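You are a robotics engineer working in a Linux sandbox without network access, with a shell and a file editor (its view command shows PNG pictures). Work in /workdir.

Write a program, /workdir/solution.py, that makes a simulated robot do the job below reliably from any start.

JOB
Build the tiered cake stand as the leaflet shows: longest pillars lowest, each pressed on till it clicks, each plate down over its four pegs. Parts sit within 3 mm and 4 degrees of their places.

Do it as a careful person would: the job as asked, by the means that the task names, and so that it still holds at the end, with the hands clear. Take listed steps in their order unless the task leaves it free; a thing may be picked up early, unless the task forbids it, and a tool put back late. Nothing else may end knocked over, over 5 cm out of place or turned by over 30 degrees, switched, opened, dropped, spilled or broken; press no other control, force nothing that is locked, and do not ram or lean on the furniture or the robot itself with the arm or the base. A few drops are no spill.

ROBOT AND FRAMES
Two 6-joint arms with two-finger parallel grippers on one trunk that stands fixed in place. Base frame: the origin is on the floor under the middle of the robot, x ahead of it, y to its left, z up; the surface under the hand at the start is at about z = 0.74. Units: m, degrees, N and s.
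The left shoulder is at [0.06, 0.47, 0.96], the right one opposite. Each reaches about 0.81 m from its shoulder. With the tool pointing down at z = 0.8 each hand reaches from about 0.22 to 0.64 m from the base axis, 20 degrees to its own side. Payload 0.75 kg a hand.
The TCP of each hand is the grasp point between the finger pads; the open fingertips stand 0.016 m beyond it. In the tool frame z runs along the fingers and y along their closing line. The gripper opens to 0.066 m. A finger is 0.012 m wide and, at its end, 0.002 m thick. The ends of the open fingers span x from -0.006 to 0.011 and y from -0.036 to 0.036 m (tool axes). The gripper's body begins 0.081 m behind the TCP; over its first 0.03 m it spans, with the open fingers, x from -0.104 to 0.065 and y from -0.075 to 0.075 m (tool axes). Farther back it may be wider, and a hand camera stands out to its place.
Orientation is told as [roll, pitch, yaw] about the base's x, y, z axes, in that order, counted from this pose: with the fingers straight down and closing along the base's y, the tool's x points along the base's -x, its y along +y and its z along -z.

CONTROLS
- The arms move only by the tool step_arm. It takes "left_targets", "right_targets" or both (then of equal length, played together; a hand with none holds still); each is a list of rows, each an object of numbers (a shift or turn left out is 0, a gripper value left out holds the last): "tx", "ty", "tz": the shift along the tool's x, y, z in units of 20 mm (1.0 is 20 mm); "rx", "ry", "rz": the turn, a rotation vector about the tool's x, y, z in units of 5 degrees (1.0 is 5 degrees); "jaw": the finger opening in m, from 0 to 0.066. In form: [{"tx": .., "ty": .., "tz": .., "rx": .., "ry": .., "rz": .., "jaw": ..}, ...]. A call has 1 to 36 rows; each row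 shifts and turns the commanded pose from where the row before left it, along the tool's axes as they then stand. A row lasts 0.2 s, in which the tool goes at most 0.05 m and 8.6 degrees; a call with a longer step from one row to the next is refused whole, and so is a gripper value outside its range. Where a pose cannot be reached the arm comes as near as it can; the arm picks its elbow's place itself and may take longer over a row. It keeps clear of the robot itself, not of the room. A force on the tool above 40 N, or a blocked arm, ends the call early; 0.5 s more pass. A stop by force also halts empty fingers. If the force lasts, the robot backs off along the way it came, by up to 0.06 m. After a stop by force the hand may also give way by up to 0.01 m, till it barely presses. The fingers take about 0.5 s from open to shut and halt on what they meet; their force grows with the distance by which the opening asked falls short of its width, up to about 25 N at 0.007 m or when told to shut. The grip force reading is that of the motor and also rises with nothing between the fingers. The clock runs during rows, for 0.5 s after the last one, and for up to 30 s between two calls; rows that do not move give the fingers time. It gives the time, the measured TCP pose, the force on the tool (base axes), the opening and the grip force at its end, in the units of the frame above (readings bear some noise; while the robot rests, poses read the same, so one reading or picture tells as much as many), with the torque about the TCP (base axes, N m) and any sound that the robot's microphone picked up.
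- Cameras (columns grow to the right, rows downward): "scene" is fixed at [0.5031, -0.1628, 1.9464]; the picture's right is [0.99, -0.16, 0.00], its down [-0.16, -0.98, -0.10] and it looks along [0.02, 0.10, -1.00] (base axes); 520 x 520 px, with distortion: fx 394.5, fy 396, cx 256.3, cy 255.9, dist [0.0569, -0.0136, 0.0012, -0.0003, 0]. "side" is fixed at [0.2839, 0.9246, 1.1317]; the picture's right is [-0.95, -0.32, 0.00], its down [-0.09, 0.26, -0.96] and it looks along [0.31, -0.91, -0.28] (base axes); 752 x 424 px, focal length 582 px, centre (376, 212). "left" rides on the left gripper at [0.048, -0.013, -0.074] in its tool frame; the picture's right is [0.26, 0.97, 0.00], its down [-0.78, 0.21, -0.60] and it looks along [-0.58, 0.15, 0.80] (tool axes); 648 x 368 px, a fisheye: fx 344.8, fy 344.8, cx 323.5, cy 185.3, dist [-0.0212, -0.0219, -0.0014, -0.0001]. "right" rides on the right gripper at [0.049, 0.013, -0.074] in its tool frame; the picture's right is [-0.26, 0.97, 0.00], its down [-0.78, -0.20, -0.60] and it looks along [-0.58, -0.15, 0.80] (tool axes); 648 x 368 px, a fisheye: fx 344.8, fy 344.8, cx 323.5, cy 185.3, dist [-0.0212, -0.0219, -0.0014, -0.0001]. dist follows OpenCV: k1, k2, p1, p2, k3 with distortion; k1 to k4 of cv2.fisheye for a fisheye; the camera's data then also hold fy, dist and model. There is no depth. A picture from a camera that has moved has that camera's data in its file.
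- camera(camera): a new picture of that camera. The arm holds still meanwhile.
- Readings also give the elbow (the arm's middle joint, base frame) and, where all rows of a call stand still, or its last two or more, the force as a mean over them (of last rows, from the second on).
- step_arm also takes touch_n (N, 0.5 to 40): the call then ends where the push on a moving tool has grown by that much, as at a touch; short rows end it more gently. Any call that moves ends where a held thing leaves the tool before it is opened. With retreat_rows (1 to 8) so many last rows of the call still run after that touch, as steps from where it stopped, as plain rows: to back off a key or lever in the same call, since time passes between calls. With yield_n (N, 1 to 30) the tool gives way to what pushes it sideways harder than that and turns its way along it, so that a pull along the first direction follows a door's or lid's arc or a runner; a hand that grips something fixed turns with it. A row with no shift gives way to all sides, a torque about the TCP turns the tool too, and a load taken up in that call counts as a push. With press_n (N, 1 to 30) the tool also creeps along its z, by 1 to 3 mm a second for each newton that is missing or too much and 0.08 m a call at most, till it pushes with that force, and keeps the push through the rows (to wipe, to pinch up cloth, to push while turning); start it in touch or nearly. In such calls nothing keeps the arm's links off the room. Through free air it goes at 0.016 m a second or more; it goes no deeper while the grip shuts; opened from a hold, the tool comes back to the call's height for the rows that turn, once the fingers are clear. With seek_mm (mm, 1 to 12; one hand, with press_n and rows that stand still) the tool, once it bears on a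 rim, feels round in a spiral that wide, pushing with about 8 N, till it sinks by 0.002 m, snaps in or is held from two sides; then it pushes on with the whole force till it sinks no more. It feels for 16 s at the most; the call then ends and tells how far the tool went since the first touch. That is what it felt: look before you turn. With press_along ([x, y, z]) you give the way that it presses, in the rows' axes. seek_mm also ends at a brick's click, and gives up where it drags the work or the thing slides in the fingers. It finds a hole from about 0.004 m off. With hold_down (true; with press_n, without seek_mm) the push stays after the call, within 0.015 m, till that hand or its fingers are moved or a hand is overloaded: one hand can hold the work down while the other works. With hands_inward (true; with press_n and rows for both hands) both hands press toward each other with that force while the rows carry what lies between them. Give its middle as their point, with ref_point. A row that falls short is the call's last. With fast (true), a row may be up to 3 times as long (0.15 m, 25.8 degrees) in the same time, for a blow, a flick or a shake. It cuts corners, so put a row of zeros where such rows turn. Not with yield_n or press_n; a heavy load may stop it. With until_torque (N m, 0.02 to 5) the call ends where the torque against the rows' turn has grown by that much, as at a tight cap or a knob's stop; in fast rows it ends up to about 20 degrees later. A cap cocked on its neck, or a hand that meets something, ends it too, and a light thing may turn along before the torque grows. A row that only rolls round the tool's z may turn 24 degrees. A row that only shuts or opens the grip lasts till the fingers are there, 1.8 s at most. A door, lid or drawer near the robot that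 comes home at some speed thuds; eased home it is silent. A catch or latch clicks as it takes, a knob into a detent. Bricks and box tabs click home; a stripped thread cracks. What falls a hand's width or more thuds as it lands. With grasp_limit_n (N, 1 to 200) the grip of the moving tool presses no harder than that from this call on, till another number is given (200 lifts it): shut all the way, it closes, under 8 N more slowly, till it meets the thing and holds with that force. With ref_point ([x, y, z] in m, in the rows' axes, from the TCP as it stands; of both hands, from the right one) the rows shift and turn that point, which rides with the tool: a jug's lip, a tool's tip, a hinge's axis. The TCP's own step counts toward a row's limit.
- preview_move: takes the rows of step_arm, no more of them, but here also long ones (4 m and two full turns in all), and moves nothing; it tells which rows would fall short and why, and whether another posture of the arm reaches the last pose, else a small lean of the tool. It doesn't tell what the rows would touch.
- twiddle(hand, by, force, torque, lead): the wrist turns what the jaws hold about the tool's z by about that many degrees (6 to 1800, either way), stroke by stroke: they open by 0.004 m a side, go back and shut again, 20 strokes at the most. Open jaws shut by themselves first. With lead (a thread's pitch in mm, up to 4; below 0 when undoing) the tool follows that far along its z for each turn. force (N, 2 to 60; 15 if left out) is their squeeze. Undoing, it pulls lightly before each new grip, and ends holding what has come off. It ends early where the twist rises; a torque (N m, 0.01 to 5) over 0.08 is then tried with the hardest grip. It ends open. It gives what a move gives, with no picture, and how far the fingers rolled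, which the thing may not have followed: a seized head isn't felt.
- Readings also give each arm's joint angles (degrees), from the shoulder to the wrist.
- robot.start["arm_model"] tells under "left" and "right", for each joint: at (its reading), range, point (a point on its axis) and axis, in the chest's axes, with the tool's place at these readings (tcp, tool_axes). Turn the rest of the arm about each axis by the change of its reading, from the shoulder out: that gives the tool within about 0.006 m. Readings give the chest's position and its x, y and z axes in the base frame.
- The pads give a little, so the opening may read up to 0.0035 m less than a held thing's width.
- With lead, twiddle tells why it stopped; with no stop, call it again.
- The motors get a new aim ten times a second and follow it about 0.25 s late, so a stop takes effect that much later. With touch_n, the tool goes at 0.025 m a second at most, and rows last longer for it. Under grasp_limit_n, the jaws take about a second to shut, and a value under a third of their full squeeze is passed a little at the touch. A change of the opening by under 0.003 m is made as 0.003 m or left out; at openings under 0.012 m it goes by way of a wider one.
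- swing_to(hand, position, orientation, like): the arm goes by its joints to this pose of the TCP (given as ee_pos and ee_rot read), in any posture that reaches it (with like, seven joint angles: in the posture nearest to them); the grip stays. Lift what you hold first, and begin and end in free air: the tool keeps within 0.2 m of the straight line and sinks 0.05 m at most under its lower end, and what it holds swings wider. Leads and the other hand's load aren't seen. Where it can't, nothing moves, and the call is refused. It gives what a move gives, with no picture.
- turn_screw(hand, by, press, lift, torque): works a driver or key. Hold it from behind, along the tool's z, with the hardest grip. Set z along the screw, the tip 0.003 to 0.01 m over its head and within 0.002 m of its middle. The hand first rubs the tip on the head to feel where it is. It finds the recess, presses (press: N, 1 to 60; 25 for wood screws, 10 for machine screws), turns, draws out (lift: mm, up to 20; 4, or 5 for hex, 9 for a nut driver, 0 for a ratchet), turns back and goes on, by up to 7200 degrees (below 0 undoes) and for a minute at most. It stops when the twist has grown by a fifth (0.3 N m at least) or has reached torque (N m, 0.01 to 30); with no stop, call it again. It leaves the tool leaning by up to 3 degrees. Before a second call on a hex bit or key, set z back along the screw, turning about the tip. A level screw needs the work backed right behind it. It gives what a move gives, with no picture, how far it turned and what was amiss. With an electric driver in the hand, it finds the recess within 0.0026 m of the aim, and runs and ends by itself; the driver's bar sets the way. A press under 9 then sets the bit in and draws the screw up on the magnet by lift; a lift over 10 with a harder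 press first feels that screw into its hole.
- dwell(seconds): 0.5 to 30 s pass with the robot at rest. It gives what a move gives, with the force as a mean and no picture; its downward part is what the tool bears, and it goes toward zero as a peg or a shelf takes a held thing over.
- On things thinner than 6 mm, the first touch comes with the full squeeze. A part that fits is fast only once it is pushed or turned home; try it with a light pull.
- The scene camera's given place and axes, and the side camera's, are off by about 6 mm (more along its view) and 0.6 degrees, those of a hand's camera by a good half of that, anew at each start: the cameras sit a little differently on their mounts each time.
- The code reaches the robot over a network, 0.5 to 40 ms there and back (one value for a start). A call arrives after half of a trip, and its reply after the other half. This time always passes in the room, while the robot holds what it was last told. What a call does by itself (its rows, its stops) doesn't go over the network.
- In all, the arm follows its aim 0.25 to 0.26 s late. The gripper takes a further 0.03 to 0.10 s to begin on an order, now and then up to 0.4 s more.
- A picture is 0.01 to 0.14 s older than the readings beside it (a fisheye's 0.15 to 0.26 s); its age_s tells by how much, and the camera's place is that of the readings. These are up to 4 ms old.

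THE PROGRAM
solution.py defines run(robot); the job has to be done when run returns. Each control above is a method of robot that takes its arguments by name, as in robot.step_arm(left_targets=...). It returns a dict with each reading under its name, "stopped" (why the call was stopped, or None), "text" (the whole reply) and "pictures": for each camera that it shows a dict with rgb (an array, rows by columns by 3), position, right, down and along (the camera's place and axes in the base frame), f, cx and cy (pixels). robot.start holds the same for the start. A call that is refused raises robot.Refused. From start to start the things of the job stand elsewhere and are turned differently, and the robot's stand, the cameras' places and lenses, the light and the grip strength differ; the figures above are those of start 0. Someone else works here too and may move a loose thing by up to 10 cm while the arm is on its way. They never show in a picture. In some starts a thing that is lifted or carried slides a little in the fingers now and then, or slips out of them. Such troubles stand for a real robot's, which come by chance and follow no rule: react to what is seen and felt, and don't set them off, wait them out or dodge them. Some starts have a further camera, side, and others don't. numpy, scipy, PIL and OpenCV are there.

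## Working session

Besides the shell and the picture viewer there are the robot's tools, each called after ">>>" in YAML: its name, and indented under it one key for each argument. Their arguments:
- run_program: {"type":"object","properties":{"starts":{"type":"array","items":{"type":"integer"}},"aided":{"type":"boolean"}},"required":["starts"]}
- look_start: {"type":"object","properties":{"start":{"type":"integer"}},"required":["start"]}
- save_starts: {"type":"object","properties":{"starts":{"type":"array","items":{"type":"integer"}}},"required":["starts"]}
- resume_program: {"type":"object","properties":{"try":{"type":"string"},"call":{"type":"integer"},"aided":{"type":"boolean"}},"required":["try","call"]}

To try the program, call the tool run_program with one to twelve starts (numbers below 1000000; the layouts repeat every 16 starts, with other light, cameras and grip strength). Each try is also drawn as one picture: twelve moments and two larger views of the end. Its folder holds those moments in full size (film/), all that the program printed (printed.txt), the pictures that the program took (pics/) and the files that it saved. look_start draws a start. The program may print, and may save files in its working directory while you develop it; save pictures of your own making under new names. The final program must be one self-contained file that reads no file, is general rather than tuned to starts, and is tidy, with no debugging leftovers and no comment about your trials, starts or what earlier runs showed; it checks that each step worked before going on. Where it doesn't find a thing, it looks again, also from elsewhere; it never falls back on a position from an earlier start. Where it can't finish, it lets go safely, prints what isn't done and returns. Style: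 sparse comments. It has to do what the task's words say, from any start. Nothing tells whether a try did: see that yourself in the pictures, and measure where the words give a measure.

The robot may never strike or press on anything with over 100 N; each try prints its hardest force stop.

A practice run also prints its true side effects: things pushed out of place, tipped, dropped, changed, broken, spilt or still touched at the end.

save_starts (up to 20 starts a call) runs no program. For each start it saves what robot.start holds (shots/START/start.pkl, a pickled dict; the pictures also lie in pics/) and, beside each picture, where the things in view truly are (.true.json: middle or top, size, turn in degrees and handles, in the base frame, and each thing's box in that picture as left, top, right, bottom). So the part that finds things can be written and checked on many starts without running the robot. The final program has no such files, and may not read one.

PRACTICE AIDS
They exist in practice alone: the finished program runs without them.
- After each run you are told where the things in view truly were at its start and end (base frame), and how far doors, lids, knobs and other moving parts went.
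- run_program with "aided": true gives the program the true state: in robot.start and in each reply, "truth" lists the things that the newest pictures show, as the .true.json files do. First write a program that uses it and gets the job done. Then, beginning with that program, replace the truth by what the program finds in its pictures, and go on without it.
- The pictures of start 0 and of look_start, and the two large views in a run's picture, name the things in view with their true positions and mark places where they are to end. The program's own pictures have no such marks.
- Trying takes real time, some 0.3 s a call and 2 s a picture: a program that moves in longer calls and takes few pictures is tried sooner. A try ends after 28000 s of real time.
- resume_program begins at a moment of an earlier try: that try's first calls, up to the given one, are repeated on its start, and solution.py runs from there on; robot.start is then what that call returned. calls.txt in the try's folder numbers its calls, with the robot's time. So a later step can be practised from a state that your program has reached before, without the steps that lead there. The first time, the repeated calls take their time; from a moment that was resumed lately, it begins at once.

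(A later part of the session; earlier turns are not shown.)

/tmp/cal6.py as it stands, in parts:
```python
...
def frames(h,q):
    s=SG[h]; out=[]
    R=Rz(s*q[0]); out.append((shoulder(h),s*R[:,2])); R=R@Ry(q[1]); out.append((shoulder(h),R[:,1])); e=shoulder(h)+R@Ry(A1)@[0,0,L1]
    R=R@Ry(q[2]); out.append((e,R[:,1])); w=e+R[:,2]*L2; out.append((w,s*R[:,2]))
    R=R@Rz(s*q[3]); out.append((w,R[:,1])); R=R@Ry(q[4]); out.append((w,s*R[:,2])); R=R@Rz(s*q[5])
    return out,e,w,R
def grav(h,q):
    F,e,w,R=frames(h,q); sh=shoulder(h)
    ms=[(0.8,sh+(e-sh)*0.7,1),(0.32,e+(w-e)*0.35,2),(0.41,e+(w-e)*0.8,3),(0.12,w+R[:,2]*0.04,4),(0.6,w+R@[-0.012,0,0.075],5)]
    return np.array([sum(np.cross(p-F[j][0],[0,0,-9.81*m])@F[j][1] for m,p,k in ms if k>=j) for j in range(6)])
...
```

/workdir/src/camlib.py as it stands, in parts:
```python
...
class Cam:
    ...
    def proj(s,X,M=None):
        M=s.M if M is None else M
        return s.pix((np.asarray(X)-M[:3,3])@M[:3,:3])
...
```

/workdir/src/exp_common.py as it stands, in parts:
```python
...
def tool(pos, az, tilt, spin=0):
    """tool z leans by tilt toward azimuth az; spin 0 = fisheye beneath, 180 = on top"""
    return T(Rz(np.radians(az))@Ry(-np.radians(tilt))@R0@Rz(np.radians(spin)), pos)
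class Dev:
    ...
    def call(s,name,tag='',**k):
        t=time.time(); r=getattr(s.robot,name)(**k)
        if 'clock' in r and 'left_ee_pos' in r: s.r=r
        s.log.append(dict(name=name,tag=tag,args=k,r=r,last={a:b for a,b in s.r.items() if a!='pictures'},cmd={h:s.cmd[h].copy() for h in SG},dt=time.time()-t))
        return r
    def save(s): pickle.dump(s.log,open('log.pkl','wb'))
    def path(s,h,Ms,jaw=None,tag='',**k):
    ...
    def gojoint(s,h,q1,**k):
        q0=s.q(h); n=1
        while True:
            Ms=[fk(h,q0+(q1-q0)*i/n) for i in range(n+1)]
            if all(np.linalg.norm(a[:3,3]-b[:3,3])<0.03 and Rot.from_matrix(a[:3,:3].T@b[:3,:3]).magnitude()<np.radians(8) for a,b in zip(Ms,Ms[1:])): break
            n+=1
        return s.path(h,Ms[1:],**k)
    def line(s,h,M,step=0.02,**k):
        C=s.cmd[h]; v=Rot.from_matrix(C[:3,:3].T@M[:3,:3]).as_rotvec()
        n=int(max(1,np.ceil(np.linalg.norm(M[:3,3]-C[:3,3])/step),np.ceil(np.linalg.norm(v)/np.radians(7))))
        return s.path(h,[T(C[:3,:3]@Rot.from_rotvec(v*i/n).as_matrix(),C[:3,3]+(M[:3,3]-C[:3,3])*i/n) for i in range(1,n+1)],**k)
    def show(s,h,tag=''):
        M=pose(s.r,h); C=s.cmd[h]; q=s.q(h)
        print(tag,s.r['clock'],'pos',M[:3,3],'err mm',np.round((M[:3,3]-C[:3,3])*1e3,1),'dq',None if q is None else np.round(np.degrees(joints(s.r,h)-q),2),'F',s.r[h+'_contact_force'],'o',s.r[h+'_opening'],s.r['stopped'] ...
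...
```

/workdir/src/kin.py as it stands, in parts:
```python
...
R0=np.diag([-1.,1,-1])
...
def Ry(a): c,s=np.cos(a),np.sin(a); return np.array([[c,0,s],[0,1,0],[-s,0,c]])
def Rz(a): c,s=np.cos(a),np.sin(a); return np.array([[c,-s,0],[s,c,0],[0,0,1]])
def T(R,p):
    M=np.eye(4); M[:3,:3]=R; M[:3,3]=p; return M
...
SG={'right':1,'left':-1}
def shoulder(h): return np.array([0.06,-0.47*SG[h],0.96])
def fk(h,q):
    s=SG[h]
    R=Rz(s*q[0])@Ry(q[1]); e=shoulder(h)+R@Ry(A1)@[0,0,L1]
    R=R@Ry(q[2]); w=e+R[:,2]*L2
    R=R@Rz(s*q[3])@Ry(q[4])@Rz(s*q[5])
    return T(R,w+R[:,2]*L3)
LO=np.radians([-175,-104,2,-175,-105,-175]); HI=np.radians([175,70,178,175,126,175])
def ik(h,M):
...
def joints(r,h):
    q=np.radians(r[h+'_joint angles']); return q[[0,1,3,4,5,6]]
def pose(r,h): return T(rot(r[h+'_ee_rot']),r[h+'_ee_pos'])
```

```bash
cd /workdir; cat > /tmp/fr.py <<'EOF'
__name__='x'
exec(open('/tmp/cal6.py').read())
for run in ('005_start9','005_start14'):
  L=pickle.load(open(f'runs/{run}/log.pkl','rb'))
  for h in SG:
    rows=[]; prev=None
    for a,l in zip(L,L[2:]):
        pass
    for i,l in enumerate(L):
        if l['tag']=='cal' and h in l['r']['pictures']:
            q=ik(h,pose(l['last'],h))[0]; qc=ik(h,l['cmd'][h])[0]; q1=ik(h,pose(L[i-2]['last'],h))[0]
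            if prev is not None: rows.append((np.degrees(q-qc),np.degrees(qc-prev),grav(h,q),np.degrees(q-q1)))
            prev=qc
    e,v,t,cr=[np.array(x) for x in zip(*rows)]
    print(run,h,'creep',cr.std(0))
    for j in range(6):
        o=[]
        for s in (1,-1):
            m=(v[:,j]*s>4)&(abs(v[:,j])<150)
            A=np.c_[np.ones(m.sum()),t[m,j]-t[:,j].mean()]; c=np.linalg.lstsq(A,e[m,j],rcond=None)[0]
            o.append('%+d: n%d mean %.2f sd %.2f slope %.2f'%(s,m.sum(),e[m,j].mean(),e[m,j].std(),c[1]))
        print('  ',j,o)
EOF
python3 /tmp/fr.py
```

```text
005_start9 right creep [0.0231 0.0686 0.1239 0.1808 0.0939 0.1283]
   0 ['+1: n17 mean -0.01 sd 0.14 slope 0.00', '-1: n17 mean -0.14 sd 0.20 slope 0.00']
   1 ['+1: n16 mean -0.26 sd 0.28 slope 0.22', '-1: n14 mean 0.90 sd 0.32 slope 0.17']
   2 ['+1: n17 mean -0.07 sd 0.37 slope -0.43', '-1: n16 mean 0.31 sd 0.53 slope -2.00']
   3 ['+1: n12 mean 0.53 sd 0.83 slope 4.82', '-1: n17 mean 0.70 sd 0.56 slope -2.14']
   4 ['+1: n14 mean -0.05 sd 0.38 slope 1.51', '-1: n17 mean 0.17 sd 0.39 slope -1.18']
   5 ['+1: n18 mean -0.30 sd 0.52 slope -4.05', '-1: n15 mean 0.13 sd 1.05 slope -2.96']
005_start9 left creep [0.0196 0.0743 0.183  0.162  0.1524 0.1398]
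   0 ['+1: n18 mean 0.16 sd 0.12 slope 0.00', '-1: n17 mean 0.00 sd 0.14 slope 0.00']
   1 ['+1: n16 mean 0.18 sd 0.36 slope 0.36', '-1: n16 mean 1.33 sd 0.40 slope 0.21']
   2 ['+1: n17 mean -0.70 sd 0.43 slope -0.52', '-1: n17 mean -0.47 sd 0.66 slope -2.89']
   3 ['+1: n15 mean 0.09 sd 0.48 slope 0.95', '-1: n13 mean 0.23 sd 0.49 slope 2.35']
   4 ['+1: n14 mean 0.41 sd 0.25 slope 0.14', '-1: n15 mean 0.49 sd 0.34 slope 0.56']
   5 ['+1: n11 mean -0.44 sd 0.51 slope 16.18', '-1: n17 mean -0.05 sd 0.39 slope -2.63']
005_start14 right creep [0.0319 0.0974 0.214  0.1651 0.1708 0.1552]
   0 ['+1: n18 mean 0.08 sd 0.12 slope 0.00', '-1: n17 mean -0.13 sd 0.17 slope 0.00']
   1 ['+1: n15 mean -0.27 sd 0.25 slope 0.20', '-1: n12 mean 1.07 sd 0.22 slope 0.16']
   2 ['+1: n18 mean -0.32 sd 0.27 slope -0.37', '-1: n16 mean 0.23 sd 0.48 slope -0.61']
   3 ['+1: n11 mean 0.45 sd 0.51 slope -0.35', '-1: n16 mean 0.47 sd 0.41 slope -0.95']
   4 ['+1: n15 mean -0.06 sd 0.34 slope -0.82', '-1: n18 mean 0.44 sd 0.27 slope 0.17']
   5 ['+1: n16 mean -0.19 sd 0.26 slope 2.35', '-1: n14 mean -0.08 sd 0.30 slope -1.63']
005_start14 left creep [0.0183 0.0591 0.122  0.0932 0.1154 0.0891]
   0 ['+1: n18 mean 0.20 sd 0.11 slope 0.00', '-1: n17 mean 0.10 sd 0.13 slope 0.00']
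   1 ['+1: n15 mean 0.04 sd 0.24 slope 0.37', '-1: n13 mean 1.18 sd 0.42 slope 0.10']
   2 ['+1: n13 mean -0.29 sd 0.34 slope -0.38', '-1: n17 mean -0.02 sd 0.41 slope 1.85']
   3 ['+1: n15 mean -0.06 sd 0.52 slope -2.17', '-1: n12 mean -0.05 sd 0.47 slope -2.27']
   4 ['+1: n15 mean -0.03 sd 0.31 slope -2.23', '-1: n17 mean 0.30 sd 0.26 slope -2.32']
   5 ['+1: n14 mean 0.10 sd 0.44 slope 0.11', '-1: n15 mean 0.22 sd 0.40 slope 14.58']
```

```bash
cd /workdir; cat > src/e4.py <<'EOF'
OFF=np.radians([0.35,0.29,-0.29,-1.14,0.15,1.29])
def best(h,M,sign=1):
    q=[q for q in ik(h,M) if np.all(q>LO+.02) and np.all(q<HI-.02) and q[4]>0.1]
    return q[0] if q else None
def run(robot):
    d=Dev(robot); h='right'
    tr={t['name']:np.array(t['centre']) for t in robot.start['truth']}
    B=tr['cake stand base']
    sc=robot.start['pictures']['side']; p=sc['position']+sc['along']*0.55+sc['down']*(-0.1)
    az=np.degrees(np.arctan2(sc['along'][1],sc['along'][0]))
    print(p,az)
    p=np.array([0.36,0.5,1.0]); v=p-sc['position']; az=np.degrees(np.arctan2(v[1],v[0]))
    for a,t,s,jaw in ((az+90,0,0,0.066),(az+90,0,90,0.066),(az+90,0,90,0.02),(az+90,0,-90,0.02)):
        q=best('left',tool(p,a,t,s))
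        d.gojoint('left',q,jaw=jaw); d.path('left',[d.cmd['left']]*3); d.call('camera',tag='sil',camera='side')
    d.gojoint('left',np.radians([-5,0,70,0,100,0]))
    # close-ups
    CAM=np.array([0.048,0.013,-0.074]); AL=np.array([-0.58,-0.15,0.8])
    def look(tgt,az,tilt,spin,dist,jaw=0.066):
        M=tool([0,0,0],az,tilt,spin); M[:3,3]=tgt-M[:3,:3]@(AL*dist+CAM)
        q=best(h,M)
        if q is None: print('no',tgt); return
        print(M[:3,3],np.degrees(q))
        d.gojoint(h,q-OFF,jaw=jaw); d.path(h,[d.cmd[h]]*2); d.call('camera',tag='close',camera=h)
    look(np.array([0.351,-0.358,0.76]),20,-20,0,0.2)
    look(np.array([0.40,-0.22,0.80]),40,0,0,0.18)
    look(B+[-0.1,-0.02,0],70,0,0,0.2)
    look(B+[-0.1,-0.02,0],70,0,0,0.15)
    look(B+[-0.1,-0.02,0],70,0,0,0.25)
    M=tool(B+[0,0,0.13],25,48,180); q=best(h,M); print(np.degrees(q))
    q0=d.q(h).copy(); q0[5]=q[5]; d.gojoint(h,q0)
    d.gojoint(h,q)
    for sg,n in ((1,10),(-1,14),(1,14),(-1,10)):
        for i in range(n):
            q=q+sg*np.radians(0.25)*np.array([1,1,-1,1,1,1])
            d.path(h,[fk(h,q)],tag='loop'); d.show(h,str(sg))
    d.save()
EOF
cat src/kin.py src/exp_common.py src/e4.py > solution.py
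```

```text
(no output)
```

>>> run_program:
  starts: [9]
  aided: true

```text
start 9: the program ran to its end; ended at 72 s after 78 calls; force stops 0; side effects: none; picture: runs/006_start9/film.png
truly, at the start (base frame, m): cake stand base middle [0.513, -0.032, 0.754], turned -89.0 degrees; large cake plate middle [0.55, -0.341, 0.759], turned -100.0 degrees; medium cake plate middle [0.58, 0.275, 0.759], turned -92.0 degrees; small cake plate middle [0.42, 0.346, 0.77], turned -92.0 degrees; long pillar middle [0.436, -0.23, 0.789], turned -100.0 degrees; long pillar middle [0.426, -0.289, 0.789], turned -100.0 degrees; long pillar middle [0.416, -0.348, 0.789], turned -100.0 degrees; long pillar middle [0.406, -0.408, 0.789], turned -100.0 degrees; medium pillar middle [0.38, -0.221, 0.782], turned -100.0 degrees; medium pillar middle [0.37, -0.28, 0.782], turned -100.0 degrees; medium pillar middle [0.351, -0.358, 0.76], turned -20.0 degrees; medium pillar middle [0.351, -0.398, 0.782], turned -100.0 degrees; short pillar middle [0.394, 0.262, 0.76], turned -122.0 degrees; short pillar middle [0.468, 0.216, 0.76], turned -100.0 degrees; short pillar middle [0.392, 0.13, 0.756], turned -134.0 degrees; short pillar middle [0.335, 0.169, 0.757], turned 133.0 degrees
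truly, at the end (base frame, m): cake stand base middle [0.513, -0.032, 0.754], turned -89.0 degrees; large cake plate middle [0.55, -0.341, 0.759], turned -100.0 degrees; medium cake plate middle [0.58, 0.275, 0.759], turned -92.0 degrees; small cake plate middle [0.42, 0.346, 0.77], turned -92.0 degrees; long pillar middle [0.436, -0.23, 0.789], turned -100.0 degrees; long pillar middle [0.426, -0.289, 0.789], turned -100.0 degrees; long pillar middle [0.416, -0.348, 0.789], turned -100.0 degrees; long pillar middle [0.406, -0.408, 0.789], turned -100.0 degrees; medium pillar middle [0.38, -0.221, 0.782], turned -100.0 degrees; medium pillar middle [0.37, -0.28, 0.782], turned -100.0 degrees; medium pillar middle [0.351, -0.358, 0.76], turned -20.0 degrees; medium pillar middle [0.351, -0.398, 0.782], turned -100.0 degrees; short pillar middle [0.394, 0.262, 0.76], turned -122.0 degrees; short pillar middle [0.468, 0.216, 0.76], turned -100.0 degrees; short pillar middle [0.392, 0.13, 0.756], turned -134.0 degrees; short pillar middle [0.335, 0.169, 0.757], turned 133.0 degrees
] F [-3.0, -3.6, 1.0] o 0.066 None 
1 59.9 pos [ 0.5099 -0.029   0.8807] err mm [ 1.5 -2.6  1.3] dq [-0.33 -0.31  0.38  0.03 -0.26 -0.37] F [-4.1, -5.5, 2.0] o 0.066 None 
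1 60.6 pos [ 0.5074 -0.0263  0.8793] err mm [ 0.5 -1.8  1.4] dq [-0.18 -0.26  0.13  0.38  0.09 -0.32] F [-3.9, -7.0, 1.6] o 0.066 None 
1 61.3 pos [ 0.5061 -0.0249  0.8778] err mm [ 0.8 -2.2  1.4] dq [-0.23 -0.31  0.28  0.13 -0.06 -0.17] F [-3.5, -6.1, 1.9] o 0.066 None 
1 62.0 pos [ 0.5044 -0.0229  0.8766] err mm [ 0.7 -2.   1.8] dq [-0.28 -0.36  0.33  0.78 -0.21 -0.72] F [-4.6, -6.8, 0.5] o 0.066 None 
1 62.7 pos [ 0.5027 -0.0208  0.8742] err mm [ 0.6 -1.8  0.9] dq [-0.23 -0.31  0.28  0.53 -0.26 -0.77] F [-4.2, -6.0, 1.2] o 0.066 None 
1 63.6 pos [ 0.5021 -0.0182  0.8729] err mm [ 1.6 -1.   1.2] dq [-0.18  0.04 -0.27  0.28  0.29 -0.52] F [-1.6, -2.6, 1.3] o 0.066 None 
1 64.4 pos [ 0.5005 -0.0162  0.8727] err mm [ 1.7 -0.8  2.5] dq [-0.13 -0.21 -0.02 -0.07 -0.06  0.03] F [-2.0, -3.7, 2.0] o 0.066 None 
1 65.1 pos [ 0.4986 -0.0157  0.8714] err mm [ 1.5 -2.1  2.8] dq [-0.28 -0.46  0.23  0.28 -0.11 -0.32] F [-3.5, -4.9, 1.3] o 0.066 None 
-1 65.8 pos [ 0.4981 -0.0155  0.871 ] err mm [-0.7 -0.1  0.8] dq [-0.03 -0.11 -0.02  0.93  0.14 -0.47] F [-2.3, -2.8, 1.3] o 0.066 None 
-1 66.5 pos [ 0.4997 -0.0153  0.872 ] err mm [-0.8  1.9  0.3] dq [ 0.22  0.14 -0.27  0.18  0.09 -0.02] F [-0.2, 0.8, 1.1] o 0.066 None 
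-1 67.2 pos [ 0.5011 -0.0178  0.8711] err mm [-1.   1.2 -2.2] dq [ 0.17  0.39 -0.32  0.03  0.34  0.23] F [2.4, 3.8, -0.3] o 0.066 None 
-1 68.0 pos [ 0.5028 -0.02    0.8704] err mm [-0.9  0.9 -4.4] dq [ 0.22  0.64 -0.37 -0.22  0.49  0.68] F [2.5, 4.4, -1.0] o 0.066 None 
-1 68.7 pos [ 0.5048 -0.0223  0.8697] err mm [-0.5  0.4 -6.7] dq [ 0.17  0.89 -0.52  0.53  0.44 -0.07] F [4.1, 5.1, -1.3] o 0.066 None 
-1 69.4 pos [ 0.5063 -0.0251  0.8679] err mm [ -0.6  -0.6 -10. ] dq [ 0.02  1.04 -0.37  0.38  0.29 -0.02] F [4.6, 6.5, -2.8] o 0.066 None 
-1 70.3 pos [ 0.5076 -0.0266  0.8677] err mm [ -0.8  -0.2 -11.7] dq [ 0.07  1.29 -0.52  0.73  0.44 -0.57] F [4.9, 7.0, -2.4] o 0.066 None 
-1 71.0 pos [ 0.5089 -0.0291  0.8676] err mm [ -1.1  -0.8 -13.4] dq [ 0.02  1.34 -0.17  0.18  0.09 -0.02] F [5.9, 7.1, -3.1] o 0.066 None 
-1 71.8 pos [ 0.5101 -0.0304  0.8696] err mm [ -1.4  -0.3 -12.9] dq [ 0.07  1.29 -0.32  0.43  0.24 -0.17] F [5.5, 8.0, -3.8] o 0.066 None 
-1 72.5 pos [ 0.5114 -0.0314  0.8706] err mm [ -1.6   0.6 -13.4] dq [ 0.12  1.44 -0.47  0.58  0.19 -0.32] F [4.5, 6.6, -3.9] o 0.066 None
```

```bash
cd /workdir; grep -v '^[-]*1 ' runs/006_start9/printed.txt; grep '^[-]*1 ' runs/006_start9/printed.txt | sed 's/pos.*dq/dq/; s/o 0.066.*//' | head -40; cat > /tmp/t.py <<'EOF'
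import sys; sys.path.insert(0,'src')
from kin import *; from camlib import *
import pickle
L=pickle.load(open('runs/006_start9/log.pkl','rb'))
out=[]
for l in L:
    if l['tag']=='sil':
        c=Cam(l['r']['pictures']['side']); q=ik('left',pose(l['last'],'left'))[0]+np.radians([-1.46,-0.16,-0.44,3.56,1.52,-1.05]); M=fk('left',q)
        v=M[:3,:3].T@(M[:3,3]-c.M[:3,3]); ax=0 if abs(v[1])>abs(v[0]) else 1
        a,b=np.meshgrid(np.arange(-0.13,0.11,0.0005),np.arange(-0.24,0.04,0.0005)); P=np.zeros(a.shape+(3,)); P[...,ax]=a; P[...,2]=b
        uv=c.proj(P@M[:3,:3].T+M[:3,3]).astype(np.float32); im=cv2.remap(c.rgb,uv[...,0],uv[...,1],cv2.INTER_CUBIC)
        im=(255*(im/255.)**0.6).astype(np.uint8).copy()
        for x in range(-120,110,20): cv2.line(im,((x+130)*2,0),((x+130)*2,560),(255,0,0) if x==0 else (0,160,255),1); cv2.putText(im,str(x),((x+130)*2-12,552),0,0.35,(0,0,0))
        for z in range(-240,40,20): cv2.line(im,(0,(z+240)*2),(480,(z+240)*2),(255,0,0) if z==0 else (0,160,255),1); cv2.putText(im,str(z),(0,(z+240)*2),0,0.35,(0,0,0))
        out.append(im); print(ax,v)
cv2.imwrite('v/a.png',np.hstack(out)[:,:,::-1])
ims=[l['r']['pictures']['right']['rgb'] for l in L if l['tag']=='close']
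cv2.imwrite('v/b.png',cv2.resize(np.vstack([np.hstack(ims[:2]),np.hstack(ims[2:4])]),None,fx=1.5,fy=1.5,interpolation=cv2.INTER_CUBIC)[:,:,::-1])
EOF
python3 /tmp/t.py
```

```text
[0.3836 0.4495 1.0773] -68.38636880293659
[ 0.3128 -0.3538  0.8641] [ 23.7606  10.9466 118.6907   1.3651  70.3281   3.0748]
[ 0.3478 -0.2455  0.87  ] [ 37.9531  11.705  113.2418   0.      55.0532  -2.0469]
[ 0.3738 -0.1101  0.84  ] [ 48.9186  32.7524  85.1274   0.      62.1203 -21.0814]
[ 0.3907 -0.0854  0.8   ] [ 49.3064  41.7782  76.9624   0.      61.2594 -20.6936]
[ 0.3568 -0.1348  0.88  ] [ 48.4793  24.1795  91.3882   0.      64.4323 -21.5207]
[  49.6844   37.3578   81.4698  -49.9772   23.9081 -115.4755]
1 38.3 dq [-0.13 -0.31  0.38 -0.87  0.04  0.73] F [-3.2, -5.3, 2.0] 
1 39.0 dq [-0.18 -0.16  0.13  0.18 -0.01 -0.12] F [-3.5, -5.7, 1.1] 
1 39.7 dq [-0.13 -0.21  0.08  0.03  0.04 -0.37] F [-3.4, -6.2, 1.1] 
1 40.4 dq [-0.18 -0.16 -0.07  0.68  0.29 -0.72] F [-4.6, -6.1, 1.4] 
1 41.2 dq [-0.23 -0.31  0.08  0.33  0.14 -0.67] F [-4.0, -5.7, 1.0] 
1 41.9 dq [-0.28 -0.26  0.23 -0.02 -0.11  0.08] F [-4.3, -5.9, 0.8] 
1 42.6 dq [-0.33 -0.41  0.38  0.53 -0.16 -0.47] F [-4.0, -6.4, 2.1] 
1 43.3 dq [-0.38 -0.36  0.33  0.38 -0.21 -0.62] F [-4.3, -5.8, 1.8] 
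1 44.0 dq [-0.33 -0.31  0.38  0.03 -0.26 -0.27] F [-3.6, -5.2, 1.2] 
1 44.8 dq [-0.18 -0.26  0.23 -0.02 -0.01 -0.52] F [-5.1, -5.8, 1.0] 
-1 45.5 dq [ 0.07 -0.01 -0.02  0.03  0.14  0.03] F [-1.2, -0.2, 1.7] 
-1 46.2 dq [ 0.02  0.24 -0.27  0.18  0.19  0.18] F [1.0, 1.6, 0.6] 
-1 46.9 dq [ 0.07  0.49 -0.32 -0.07  0.04  0.23] F [2.5, 4.4, 0.1] 
-1 47.6 dq [ 0.02  0.74 -0.47  0.18  0.29  0.28] F [3.0, 4.5, -0.4] 
-1 48.4 dq [ 0.07  0.99 -0.62  0.53  0.44 -0.27] F [3.5, 5.2, -2.6] 
-1 49.1 dq [ 0.12  1.24 -0.47  0.38  0.39 -0.32] F [4.8, 6.1, -2.8] 
-1 49.8 dq [-0.03  1.39 -0.62  0.93  0.54 -0.57] F [4.8, 7.0, -3.7] 
-1 50.5 dq [ 0.12  1.44 -0.57  0.98  0.49 -0.42] F [5.7, 7.6, -3.3] 
-1 51.2 dq [ 0.07  1.39 -0.52  1.03  0.34 -0.57] F [4.2, 7.4, -2.9] 
-1 52.0 dq [-0.08  1.34 -0.47  1.08  0.29 -0.62] F [5.8, 7.3, -4.5] 
-1 52.7 dq [-0.03  1.39 -0.42  0.83  0.14 -0.37] F [6.2, 7.5, -3.8] 
-1 53.4 dq [ 0.02  1.34 -0.47  0.78  0.09 -0.32] F [5.1, 7.6, -3.2] 
-1 54.1 dq [-0.03  1.19 -0.12  0.53 -0.16 -0.17] F [6.7, 6.3, -3.6] 
-1 54.8 dq [ 0.02  1.24 -0.07 -0.12 -0.01  0.58] F [5.8, 6.9, -2.9] 
1 55.5 dq [-0.23  0.99  0.28 -0.57 -0.26  0.73] F [4.5, 4.4, -1.9] 
1 56.3 dq [-0.18  0.74  0.43 -0.52 -0.21  0.28] F [0.0, -2.6, -2.4] 
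1 57.0 dq [-0.33  0.39  0.28  0.73 -0.26 -0.77] F [-1.9, -2.9, -0.9] 
1 57.7 dq [-0.38  0.14  0.53  0.38 -0.41 -0.52] F [-0.3, -3.3, -1.0] 
1 58.4 dq [-0.13 -0.11  0.18  0.13  0.24 -0.47] F [-4.3, -5.5, 0.9] 
1 59.1 dq [-0.38 -0.26  0.33  0.18 -0.01 -0.52] F [-3.0, -3.6, 1.0] 
1 59.9 dq [-0.33 -0.31  0.38  0.03 -0.26 -0.37] F [-4.1, -5.5, 2.0] 
1 60.6 dq [-0.18 -0.26  0.13  0.38  0.09 -0.32] F [-3.9, -7.0, 1.6] 
1 61.3 dq [-0.23 -0.31  0.28  0.13 -0.06 -0.17] F [-3.5, -6.1, 1.9] 
1 62.0 dq [-0.28 -0.36  0.33  0.78 -0.21 -0.72] F [-4.6, -6.8, 0.5] 
1 62.7 dq [-0.23 -0.31  0.28  0.53 -0.26 -0.77] F [-4.2, -6.0, 1.2] 
1 63.6 dq [-0.18  0.04 -0.27  0.28  0.29 -0.52] F [-1.6, -2.6, 1.3] 
1 64.4 dq [-0.13 -0.21 -0.02 -0.07 -0.06  0.03] F [-2.0, -3.7, 2.0] 
1 65.1 dq [-0.28 -0.46  0.23  0.28 -0.11 -0.32] F [-3.5, -4.9, 1.3] 
-1 65.8 dq [-0.03 -0.11 -0.02  0.93  0.14 -0.47] F [-2.3, -2.8, 1.3] 
-1 66.5 dq [ 0.22  0.14 -0.27  0.18  0.09 -0.02] F [-0.2, 0.8, 1.1] 
0 [ 0.0068412  -0.49628229  0.16111573]
1 [-0.49583932 -0.00718582  0.16180063]
1 [-0.49593862 -0.00750767  0.16168286]
1 [0.49515353 0.00748694 0.16209987]
```

View /workdir/v/a.png

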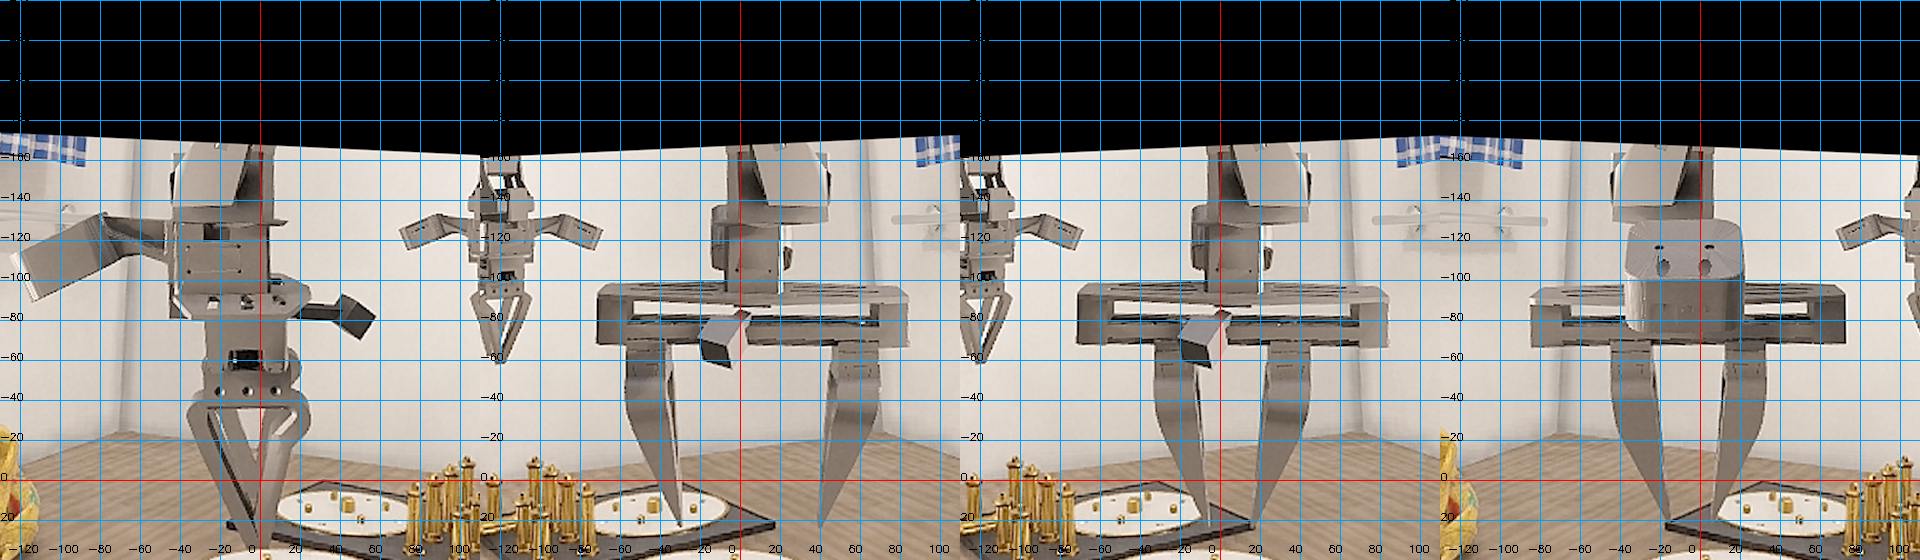

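View /workdir/v/b.png

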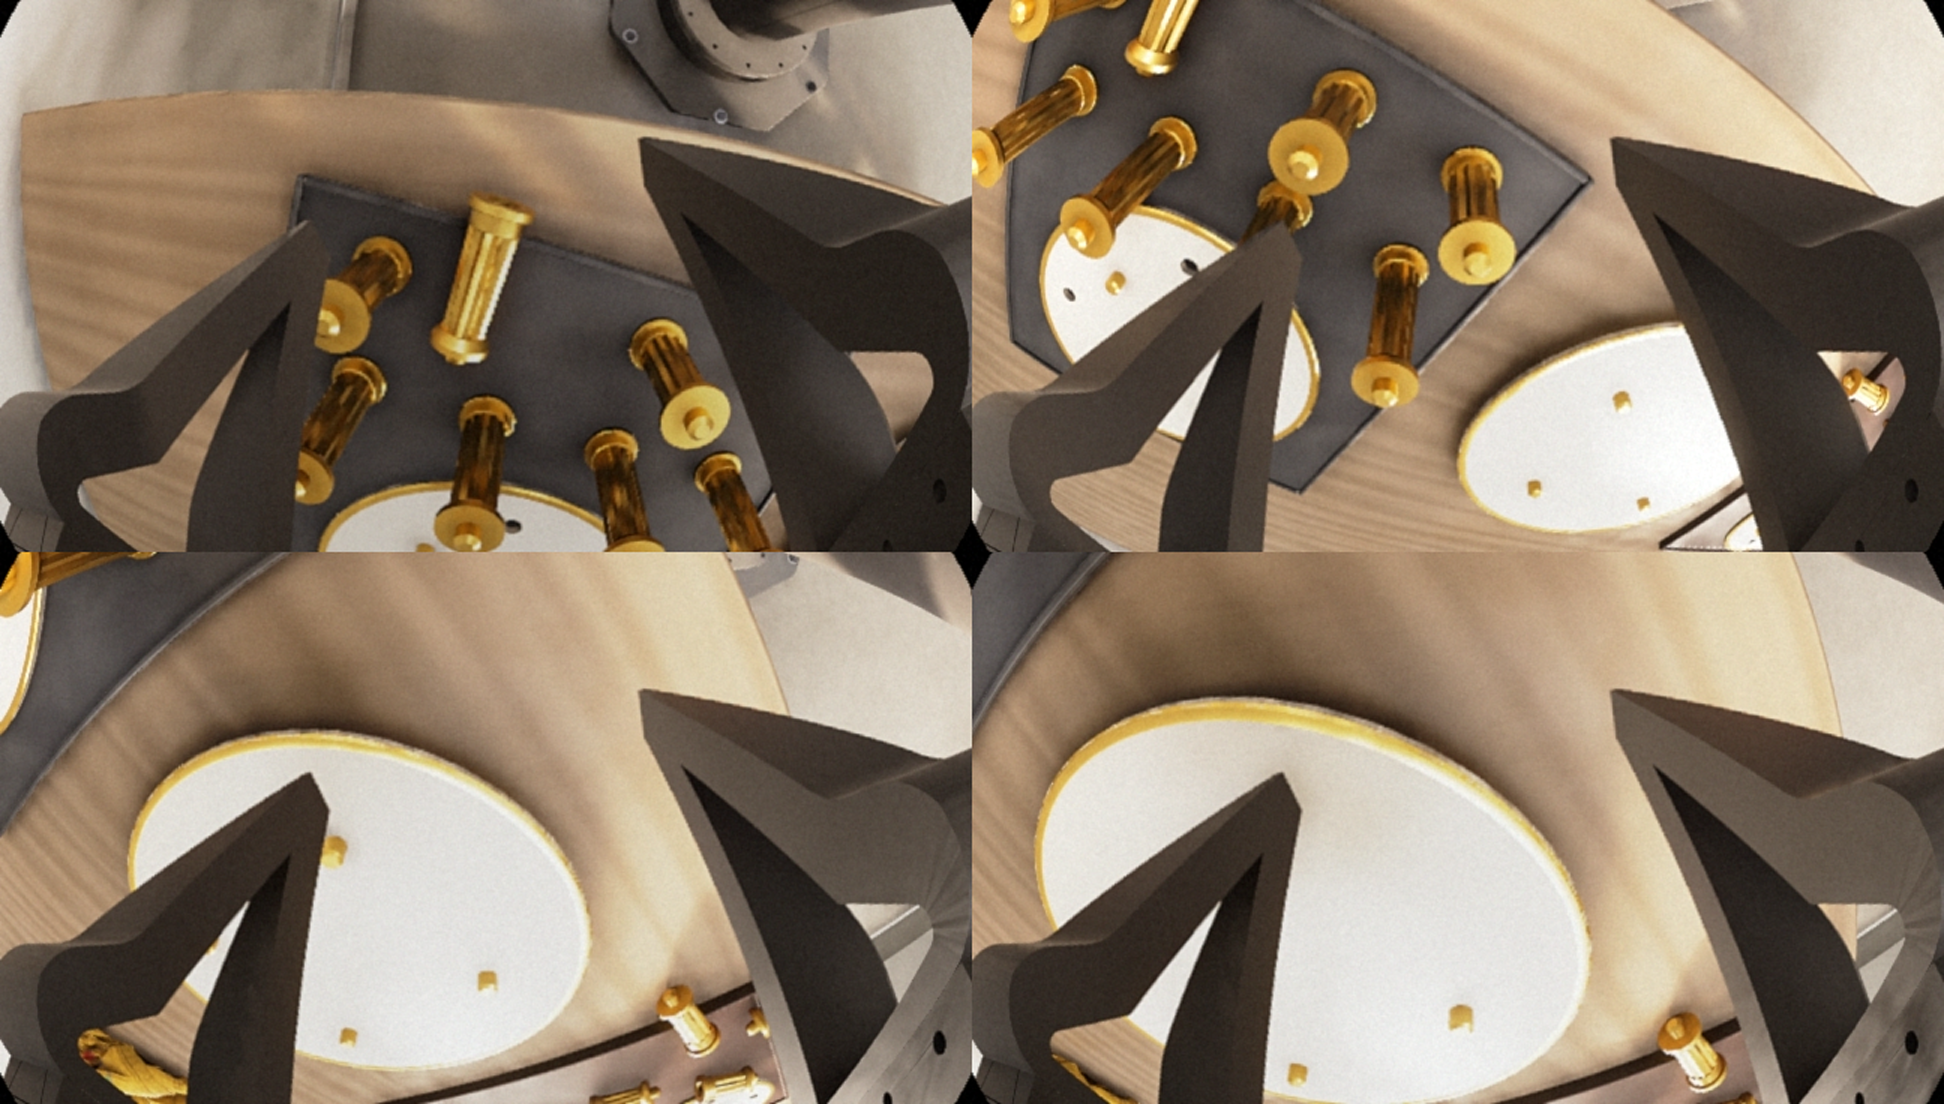

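```bash
cd /workdir; cat > /tmp/fr.py <<'EOF'
__name__='x'
exec(open('/tmp/cal6.py').read())
for run in ('004_start4','005_start9','005_start14','006_start9'):
  L=pickle.load(open(f'runs/{run}/log.pkl','rb'))
  for h in SG:
    rows=[]
    for i,l in enumerate(L):
        if l['name']=='step_arm' and h+'_targets' in l['args'] and (len(l['args'][h+'_targets'])<4):
            r=l['last']; q=ik(h,pose(r,h))[0]; qc=ik(h,l['cmd'][h])[0]; F,e,w,R=frames(h,q); p=fk(h,q)[:3,3]
            J=np.array([np.r_[np.cross(a,p-o),a] for o,a in F])
            rows.append((q-qc,J@np.r_[r.get(h+'_mean force',r[h+'_contact_force']),r[h+'_ft_torque']],grav(h,q)))
    if len(rows)<20: continue
    e,t,g=[np.array(x) for x in zip(*rows)]
    print(run,h,len(e))
    for j in range(6):
        A=np.c_[np.ones(len(e)),e[:,j],g[:,j]-g[:,j].mean()]; c=np.linalg.lstsq(A,t[:,j],rcond=None)[0]
        print('  ',j,c.round(2),'res %.3f sd %.3f'%((A@c-t[:,j]).std(),t[:,j].std()))
EOF
python3 /tmp/fr.py
```

```text
004_start4 right 32
   0 [ -0.16 -56.25   0.  ] res 0.498 sd 0.518
   1 [-0.47 72.94  4.02] res 0.651 sd 0.952
   2 [  0.88 195.6    4.31] res 0.689 sd 1.424
   3 [  0.07 -12.34  -0.31] res 0.064 sd 0.081
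   4 [ -0.17  13.5  -10.6 ] res 0.869 sd 0.916
   5 [-0.02 -2.56 42.36] res 0.040 sd 0.044
005_start9 right 41
   0 [ 0.01 15.84  0.  ] res 0.346 sd 0.349
   1 [ 0.19 24.39 -0.01] res 0.581 sd 0.642
   2 [ 0.11 42.28  2.76] res 1.393 sd 1.614
   3 [ 0.02 -0.41  0.16] res 0.104 sd 0.105
   4 [ 0.27 -7.07  0.19] res 1.119 sd 1.121
   5 [ 0.    1.39 -0.16] res 0.033 sd 0.039
005_start9 left 41
   0 [-0.02 46.9   0.  ] res 0.546 sd 0.560
   1 [ 0.34 -0.02 -0.02] res 0.564 sd 0.565
   2 [ 0.7  54.07  5.54] res 1.536 sd 1.951
   3 [-0.    0.31  0.72] res 0.098 sd 0.130
   4 [ 0.1  10.54  3.54] res 1.479 sd 1.522
   5 [-0.01 -1.53 -0.03] res 0.037 sd 0.039
005_start14 right 41
   0 [ -0.14 -53.78   0.  ] res 0.522 sd 0.551
   1 [ 0.21 17.27  0.01] res 0.614 sd 0.647
   2 [ 0.33 63.2   5.08] res 1.324 sd 1.735
   3 [-0.01  1.97  0.04] res 0.080 sd 0.082
   4 [ 0.19 15.34  2.83] res 1.376 sd 1.408
   5 [-0.    1.32  0.13] res 0.030 sd 0.031
005_start14 left 42
   0 [-0.12 14.94  0.  ] res 0.365 sd 0.367
   1 [ 0.18 22.13  0.22] res 0.565 sd 0.637
   2 [ 0.65 78.58  5.14] res 1.680 sd 1.920
   3 [0.   4.5  0.92] res 0.093 sd 0.126
   4 [ 0.17 67.89 -1.97] res 1.282 sd 1.348
   5 [-0.    0.61  0.89] res 0.049 sd 0.051
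006_start9 right 54
   0 [  0.26 184.06   0.  ] res 0.431 sd 0.675
   1 [-0.07 57.38  0.02] res 0.479 sd 0.839
   2 [  0.35 169.73   1.5 ] res 0.669 sd 1.244
   3 [ 0.01 -0.49  0.19] res 0.079 sd 0.080
   4 [  0.21 -71.55   2.59] res 0.717 sd 0.786
   5 [0.01 1.19 6.14] res 0.049 sd 0.051
```

```bash
cd /workdir; cat > src/exp2.py <<'EOF'
import time, pickle, os, glob
np.set_printoptions(precision=4,suppress=True,linewidth=200)
rad=np.radians
def tool(pos, az, tilt, spin=0):
    return T(Rz(rad(az))@Ry(-rad(tilt))@R0@Rz(rad(spin)), pos)
def ang(A,B): return Rot.from_matrix(A[:3,:3].T@B[:3,:3]).magnitude()
class Link:
    def __init__(s,robot): s.robot=robot; s.r=robot.start; s.log=[]; s.arms={}
    def call(s,name,tag='',**k):
        r=getattr(s.robot,name)(**k)
        if 'left_ee_pos' in r: s.r=r
        s.log.append(dict(name=name,tag=tag,args=k,r=r,last={a:b for a,b in s.r.items() if a!='pictures'},cmd={h:a.cmd.copy() for h,a in s.arms.items()}))
        extra=[l for l in r['text'].split('\n') if not l.startswith(('left','right','chest','clock','taken','truth'))]
        if extra: print('   #',len(s.log),extra)
        return r
    def save(s): pickle.dump(s.log,open('log.pkl','wb'))
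class Arm:
    def __init__(s,link,h,off):
        s.link=link; s.h=h; s.off=off; link.arms[h]=s; s.cmd=s.q
        s.edge=rad([[-0.2,-0.25,-0.4,-0.1,-0.05,-0.1],[0.05,1.25,0.25,0.3,0.3,0.1]])
    @property
    def q(s):
        q0=joints(s.link.r,s.h); c=ik(s.h,pose(s.link.r,s.h))
        return min(c,key=lambda q:np.abs(q-q0).sum()) if c else q0
    @property
    def M(s): return fk(s.h,s.q+s.off)
    def solve(s,M,near=None):
        near=s.q if near is None else near
        c=[q-s.off for q in ik(s.h,M)]; c=[q for q in c if np.all(q>LO+.02) and np.all(q<HI-.02)]
        return min(c,key=lambda q:np.abs(q-near).sum()) if c else None
    def send(s,cs,jaw=None,**k):
        rows=[]
        for c in cs:
            c0=s.cmd; n=1
            while True:
                Ms=[fk(s.h,c0+(c-c0)*i/n) for i in range(n+1)]
                if all(np.linalg.norm(a[:3,3]-b[:3,3])<0.04 and ang(a,b)<rad(8.3) for a,b in zip(Ms,Ms[1:])): break
                n+=1
            for a,b in zip(Ms,Ms[1:]):
                D=np.linalg.inv(a)@b
                row=dict(zip(('tx','ty','tz','rx','ry','rz'),map(float,[*D[:3,3]/0.02,*Rot.from_matrix(D[:3,:3]).as_rotvec(degrees=True)/5])))
                if jaw is not None: row['jaw']=jaw
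                rows.append(row)
            s.cmd=c
        for i in range(0,len(rows),36): r=s.link.call('step_arm',**{s.h+'_targets':rows[i:i+36]},**k)
        return r
    def follow(s,qs,hold=0,**k):
        q=s.q; lag=q-s.cmd; cs=[]; at=q.copy()
        for g in qs:
            e=g-at; up=e>rad(0.04); dn=e<-rad(0.04)
            far=np.abs(g-q)>rad(0.6)
            lag=np.where(up,np.where(far,s.edge[0],np.minimum(lag,s.edge[0])),np.where(dn,np.where(far,s.edge[1],np.maximum(lag,s.edge[1])),lag))
            at=np.where(up|dn,g,at); cs.append(at-lag)
        return s.send(cs+[cs[-1]]*hold,**k)
    def swing(s,g,**k):
        q=s.q; return s.follow([q+(g-q)*t for t in (0.9,0.97,1)],**k)
    def line(s,M,step=0.01,**k):
        A=s.M; v=Rot.from_matrix(A[:3,:3].T@M[:3,:3]).as_rotvec(); n=int(max(1,np.ceil(np.linalg.norm(M[:3,3]-A[:3,3])/step),np.ceil(np.linalg.norm(v)/rad(5))))
        qs=[s.q]
        for i in range(1,n+1): qs.append(s.solve(T(A[:3,:3]@Rot.from_rotvec(v*i/n).as_matrix(),A[:3,3]+(M[:3,3]-A[:3,3])*i/n),qs[-1]))
        return s.follow(qs[1:],**k)
    def trim(s,M,tol=0.0008,n=5):
        out=[]
        for i in range(n+1):
            e=s.M[:3,3]-M[:3,3]; out.append(np.round(e*1e3,1))
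            if np.linalg.norm(e*[1,1,0.6])<tol or i==n: break
            s.follow([s.solve(M)])
        print('  trim',*out,'ang %.1f'%np.degrees(ang(s.M,M)))
    def show(s,tag=''):
        r=s.link.r; h=s.h; M=s.M
        print(tag,len(s.link.log),r['clock'],'pos',M[:3,3],'tilt %.1f'%np.degrees(np.arccos(-M[2,2])),'lag',np.round(np.degrees(s.q-s.cmd),2),'F',r[h+'_contact_force'],'o',r[h+'_opening'],r[h+'_finger_force'],r['stopped'])
    def snap(s,tag='',side=False):
        s.link.call('dwell',seconds=0.5); s.link.call('camera',tag=tag,camera=s.h)
        if side: s.link.call('camera',tag=tag,camera='side')
def up(M,z): M=M.copy(); M[2,3]+=z; return M
def truth(link,name): return [t for t in link.call('camera',camera='scene')['truth'] if name in t['name']]
EOF
cat > src/e5.py <<'EOF'
def run(robot):
    k=Link(robot); a=Arm(k,'right',rad([0.35,0.29,-0.29,-1.14,0.15,1.29])); b=Arm(k,'left',rad([-1.46,-0.16,-0.44,3.56,1.52,-1.05]))
    try:
        b.swing(rad([-5,0,70,0,100,0]))
        B=np.array([0.5117,-0.033,0.76]); yaw=-89+0.2
        pegs=[B+0.074*np.array([np.cos(t),np.sin(t),0]) for t in rad(yaw+45+90*np.arange(4))]
        pegs=sorted(pegs,key=lambda p:-np.linalg.norm(p-shoulder('right')))
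        H=0.048
        G=tool([0.436,-0.23,0.748+H],-75,45,180); print([np.degrees(q) for q in ik('right',G)])
        P=tool(pegs[0]+[0,0,H],33,45,180); print([np.degrees(q) for q in ik('right',P)])
        q=a.solve(up(G,0.16)); q1=a.q.copy(); q1[5]=q[5]; a.swing(q1); a.swing(q,jaw=0.045); a.show('above')
        a.line(up(G,0.06)); a.snap('pre',1)
        a.line(up(G,0.01),0.005); a.line(G,0.003); a.trim(G); a.snap('at',1)
        a.send([a.cmd]*3,jaw=0.0); a.show('closed'); a.snap('held',1)
        a.line(up(G,0.14)); a.show('lifted'); a.snap('held',1)
        a.swing(a.solve(up(P,0.14))); a.show('over')
        a.line(up(P,0.035)); a.line(up(P,0.018),0.003); a.trim(up(P,0.018)); a.snap('peg',1)
        print('calls',len(k.log))
        for z in (0.012,0.008,0.004,0.0):
            a.line(up(P,z),0.002); a.show('down %g'%z)
        a.snap('peg',1); print(truth(k,'long'))
        d=a.M[:3,:3].T@[0,0,-1]
        for n in (8,15,25):
            k.call('step_arm',right_targets=[{}]*10,press_n=n,press_along=list(d)); a.show('press %d'%n); a.snap('press',1)
        print(truth(k,'long'))
    finally: k.save()
EOF
cat src/kin.py src/exp2.py src/e5.py > solution.py
```

```text
(no output)
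```

>>> run_program:
  starts: [9]
  aided: true

```text
start 9: the program ran to its end; ended at 51 s after 50 calls; force stops 0; side effects: cs pillar00 is still touched; picture: runs/007_start9/film.png
truly, at the start (base frame, m): cake stand base middle [0.513, -0.032, 0.754], turned -89.0 degrees; large cake plate middle [0.55, -0.341, 0.759], turned -100.0 degrees; medium cake plate middle [0.58, 0.275, 0.759], turned -92.0 degrees; small cake plate middle [0.42, 0.346, 0.77], turned -92.0 degrees; long pillar middle [0.436, -0.23, 0.789], turned -100.0 degrees; long pillar middle [0.426, -0.289, 0.789], turned -100.0 degrees; long pillar middle [0.416, -0.348, 0.789], turned -100.0 degrees; long pillar middle [0.406, -0.408, 0.789], turned -100.0 degrees; medium pillar middle [0.38, -0.221, 0.782], turned -100.0 degrees; medium pillar middle [0.37, -0.28, 0.782], turned -100.0 degrees; medium pillar middle [0.351, -0.358, 0.76], turned -20.0 degrees; medium pillar middle [0.351, -0.398, 0.782], turned -100.0 degrees; short pillar middle [0.394, 0.262, 0.76], turned -122.0 degrees; short pillar middle [0.468, 0.216, 0.76], turned -100.0 degrees; short pillar middle [0.392, 0.13, 0.756], turned -134.0 degrees; short pillar middle [0.335, 0.169, 0.757], turned 133.0 degrees
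truly, at the end (base frame, m): cake stand base middle [0.514, -0.029, 0.761], turned -89.0 degrees; large cake plate middle [0.55, -0.341, 0.759], turned -100.0 degrees; medium cake plate middle [0.58, 0.275, 0.759], turned -92.0 degrees; small cake plate middle [0.42, 0.346, 0.77], turned -92.0 degrees; long pillar middle [0.571, 0.028, 0.799], turned 8.0 degrees; long pillar middle [0.426, -0.289, 0.789], turned -100.0 degrees; long pillar middle [0.416, -0.348, 0.789], turned -100.0 degrees; long pillar middle [0.406, -0.408, 0.789], turned -100.0 degrees; medium pillar middle [0.38, -0.221, 0.782], turned -99.0 degrees; medium pillar middle [0.37, -0.28, 0.782], turned -100.0 degrees; medium pillar middle [0.35, -0.361, 0.76], turned -101.0 degrees; medium pillar middle [0.351, -0.398, 0.782], turned -100.0 degrees; short pillar middle [0.394, 0.262, 0.76], turned -122.0 degrees; short pillar middle [0.468, 0.216, 0.76], turned -100.0 degrees; short pillar middle [0.392, 0.13, 0.756], turned -134.0 degrees; short pillar middle [0.335, 0.169, 0.757], turned 133.0 degrees
ilt 45.2 lag [ 0.07 -0.13 -0.75  0.5   0.12 -0.49] F [-1.2, -0.6, 2.0] o 0.0158 26.0 None
lifted 20 24.7 pos [ 0.4357 -0.2292  0.9356] tilt 44.6 lag [ 0.01  1.31  0.04  0.68 -0.03  0.15] F [1.6, 1.3, -3.7] o 0.0155 25.7 None
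over 24 29.7 pos [0.5625 0.0216 0.9462] tilt 44.5 lag [ 0.16  0.38 -0.82 -0.04  1.24  0.07] F [-7.9, -6.6, -0.3] o 0.0155 26.4 None
  trim [0.2 0.2 0.6] ang 0.4
calls 29
down 0.012 30 36.5 pos [0.561  0.0201 0.8154] tilt 44.3 lag [-0.13  0.07 -0.8   0.85  0.65 -0.69] F [-1.7, -3.4, 2.2] o 0.0155 26.3 None
down 0.008 31 37.2 pos [0.5614 0.0203 0.8146] tilt 44.3 lag [ 0.11 -0.14 -1.09  1.15  1.07 -1.11] F [-0.5, -0.2, 2.4] o 0.0155 26.1 None
down 0.004 32 38.3 pos [0.5622 0.0199 0.811 ] tilt 44.8 lag [ 0.08 -0.34 -0.8   0.64  0.2  -0.46] F [6.1, 6.1, 1.4] o 0.0155 26.4 None
down 0 33 39.2 pos [0.5627 0.0205 0.8081] tilt 44.8 lag [ 0.08 -0.35  0.14  0.9   0.48 -0.74] F [-8.5, -10.8, 3.6] o 0.0155 26.5 None
[{'name': 'long pillar', 'centre': [0.563, 0.02, 0.8], 'size': [0.025, 0.025, 0.082], 'yaw': 8.0, 'tilt': 1, 'foot_top_z': [0.759, 0.842]}, {'name': 'long pillar', 'centre': [0.426, -0.289, 0.789], 'size': [0.025, 0.025, 0.082], 'yaw': -100.0, 'tilt': 0, 'foot_top_z': [0.748, 0.83]}, {'name': 'long pillar', 'centre': [0.416, -0.348, 0.789], 'size': [0.025, 0.025, 0.082], 'yaw': -100.0, 'tilt': 0, 'foot_top_z': [0.748, 0.83]}, {'name': 'long pillar', 'centre': [0.406, -0.408, 0.789], 'size': [0.025, 0.025, 0.082], 'yaw': -100.0, 'tilt': 0, 'foot_top_z': [0.748, 0.83]}]
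press 8 38 42.8 pos [0.5674 0.0235 0.8075] tilt 46.1 lag [-0.02  0.66 -1.1  -0.1  -0.5   0.05] F [-6.1, -6.5, 9.7] o 0.0152 25.7 None
press 15 42 46.3 pos [0.5719 0.0263 0.8052] tilt 47.6 lag [-0.17  1.7  -1.98 -1.44 -2.12  1.05] F [-4.8, -5.0, 14.5] o 0.0139 26.0 None
press 25 46 49.9 pos [0.5757 0.031  0.8036] tilt 49.1 lag [-0.11  2.99 -3.48 -3.13 -3.24  2.74] F [-14.9, -15.8, 25.3] o 0.0132 25.7 None
[{'name': 'long pillar', 'centre': [0.571, 0.028, 0.799], 'size': [0.025, 0.025, 0.082], 'yaw': 8.0, 'tilt': 13, 'foot_top_z': [0.755, 0.843]}, {'name': 'long pillar', 'centre': [0.426, -0.289, 0.789], 'size': [0.025, 0.025, 0.082], 'yaw': -100.0, 'tilt': 0, 'foot_top_z': [0.748, 0.83]}, {'name': 'long pillar', 'centre': [0.416, -0.348, 0.789], 'size': [0.025, 0.025, 0.082], 'yaw': -100.0, 'tilt': 0, 'foot_top_z': [0.748, 0.83]}, {'name': 'long pillar', 'centre': [0.406, -0.408, 0.789], 'size': [0.025, 0.025, 0.082], 'yaw': -100.0, 'tilt': 0, 'foot_top_z': [0.748, 0.83]}]
```

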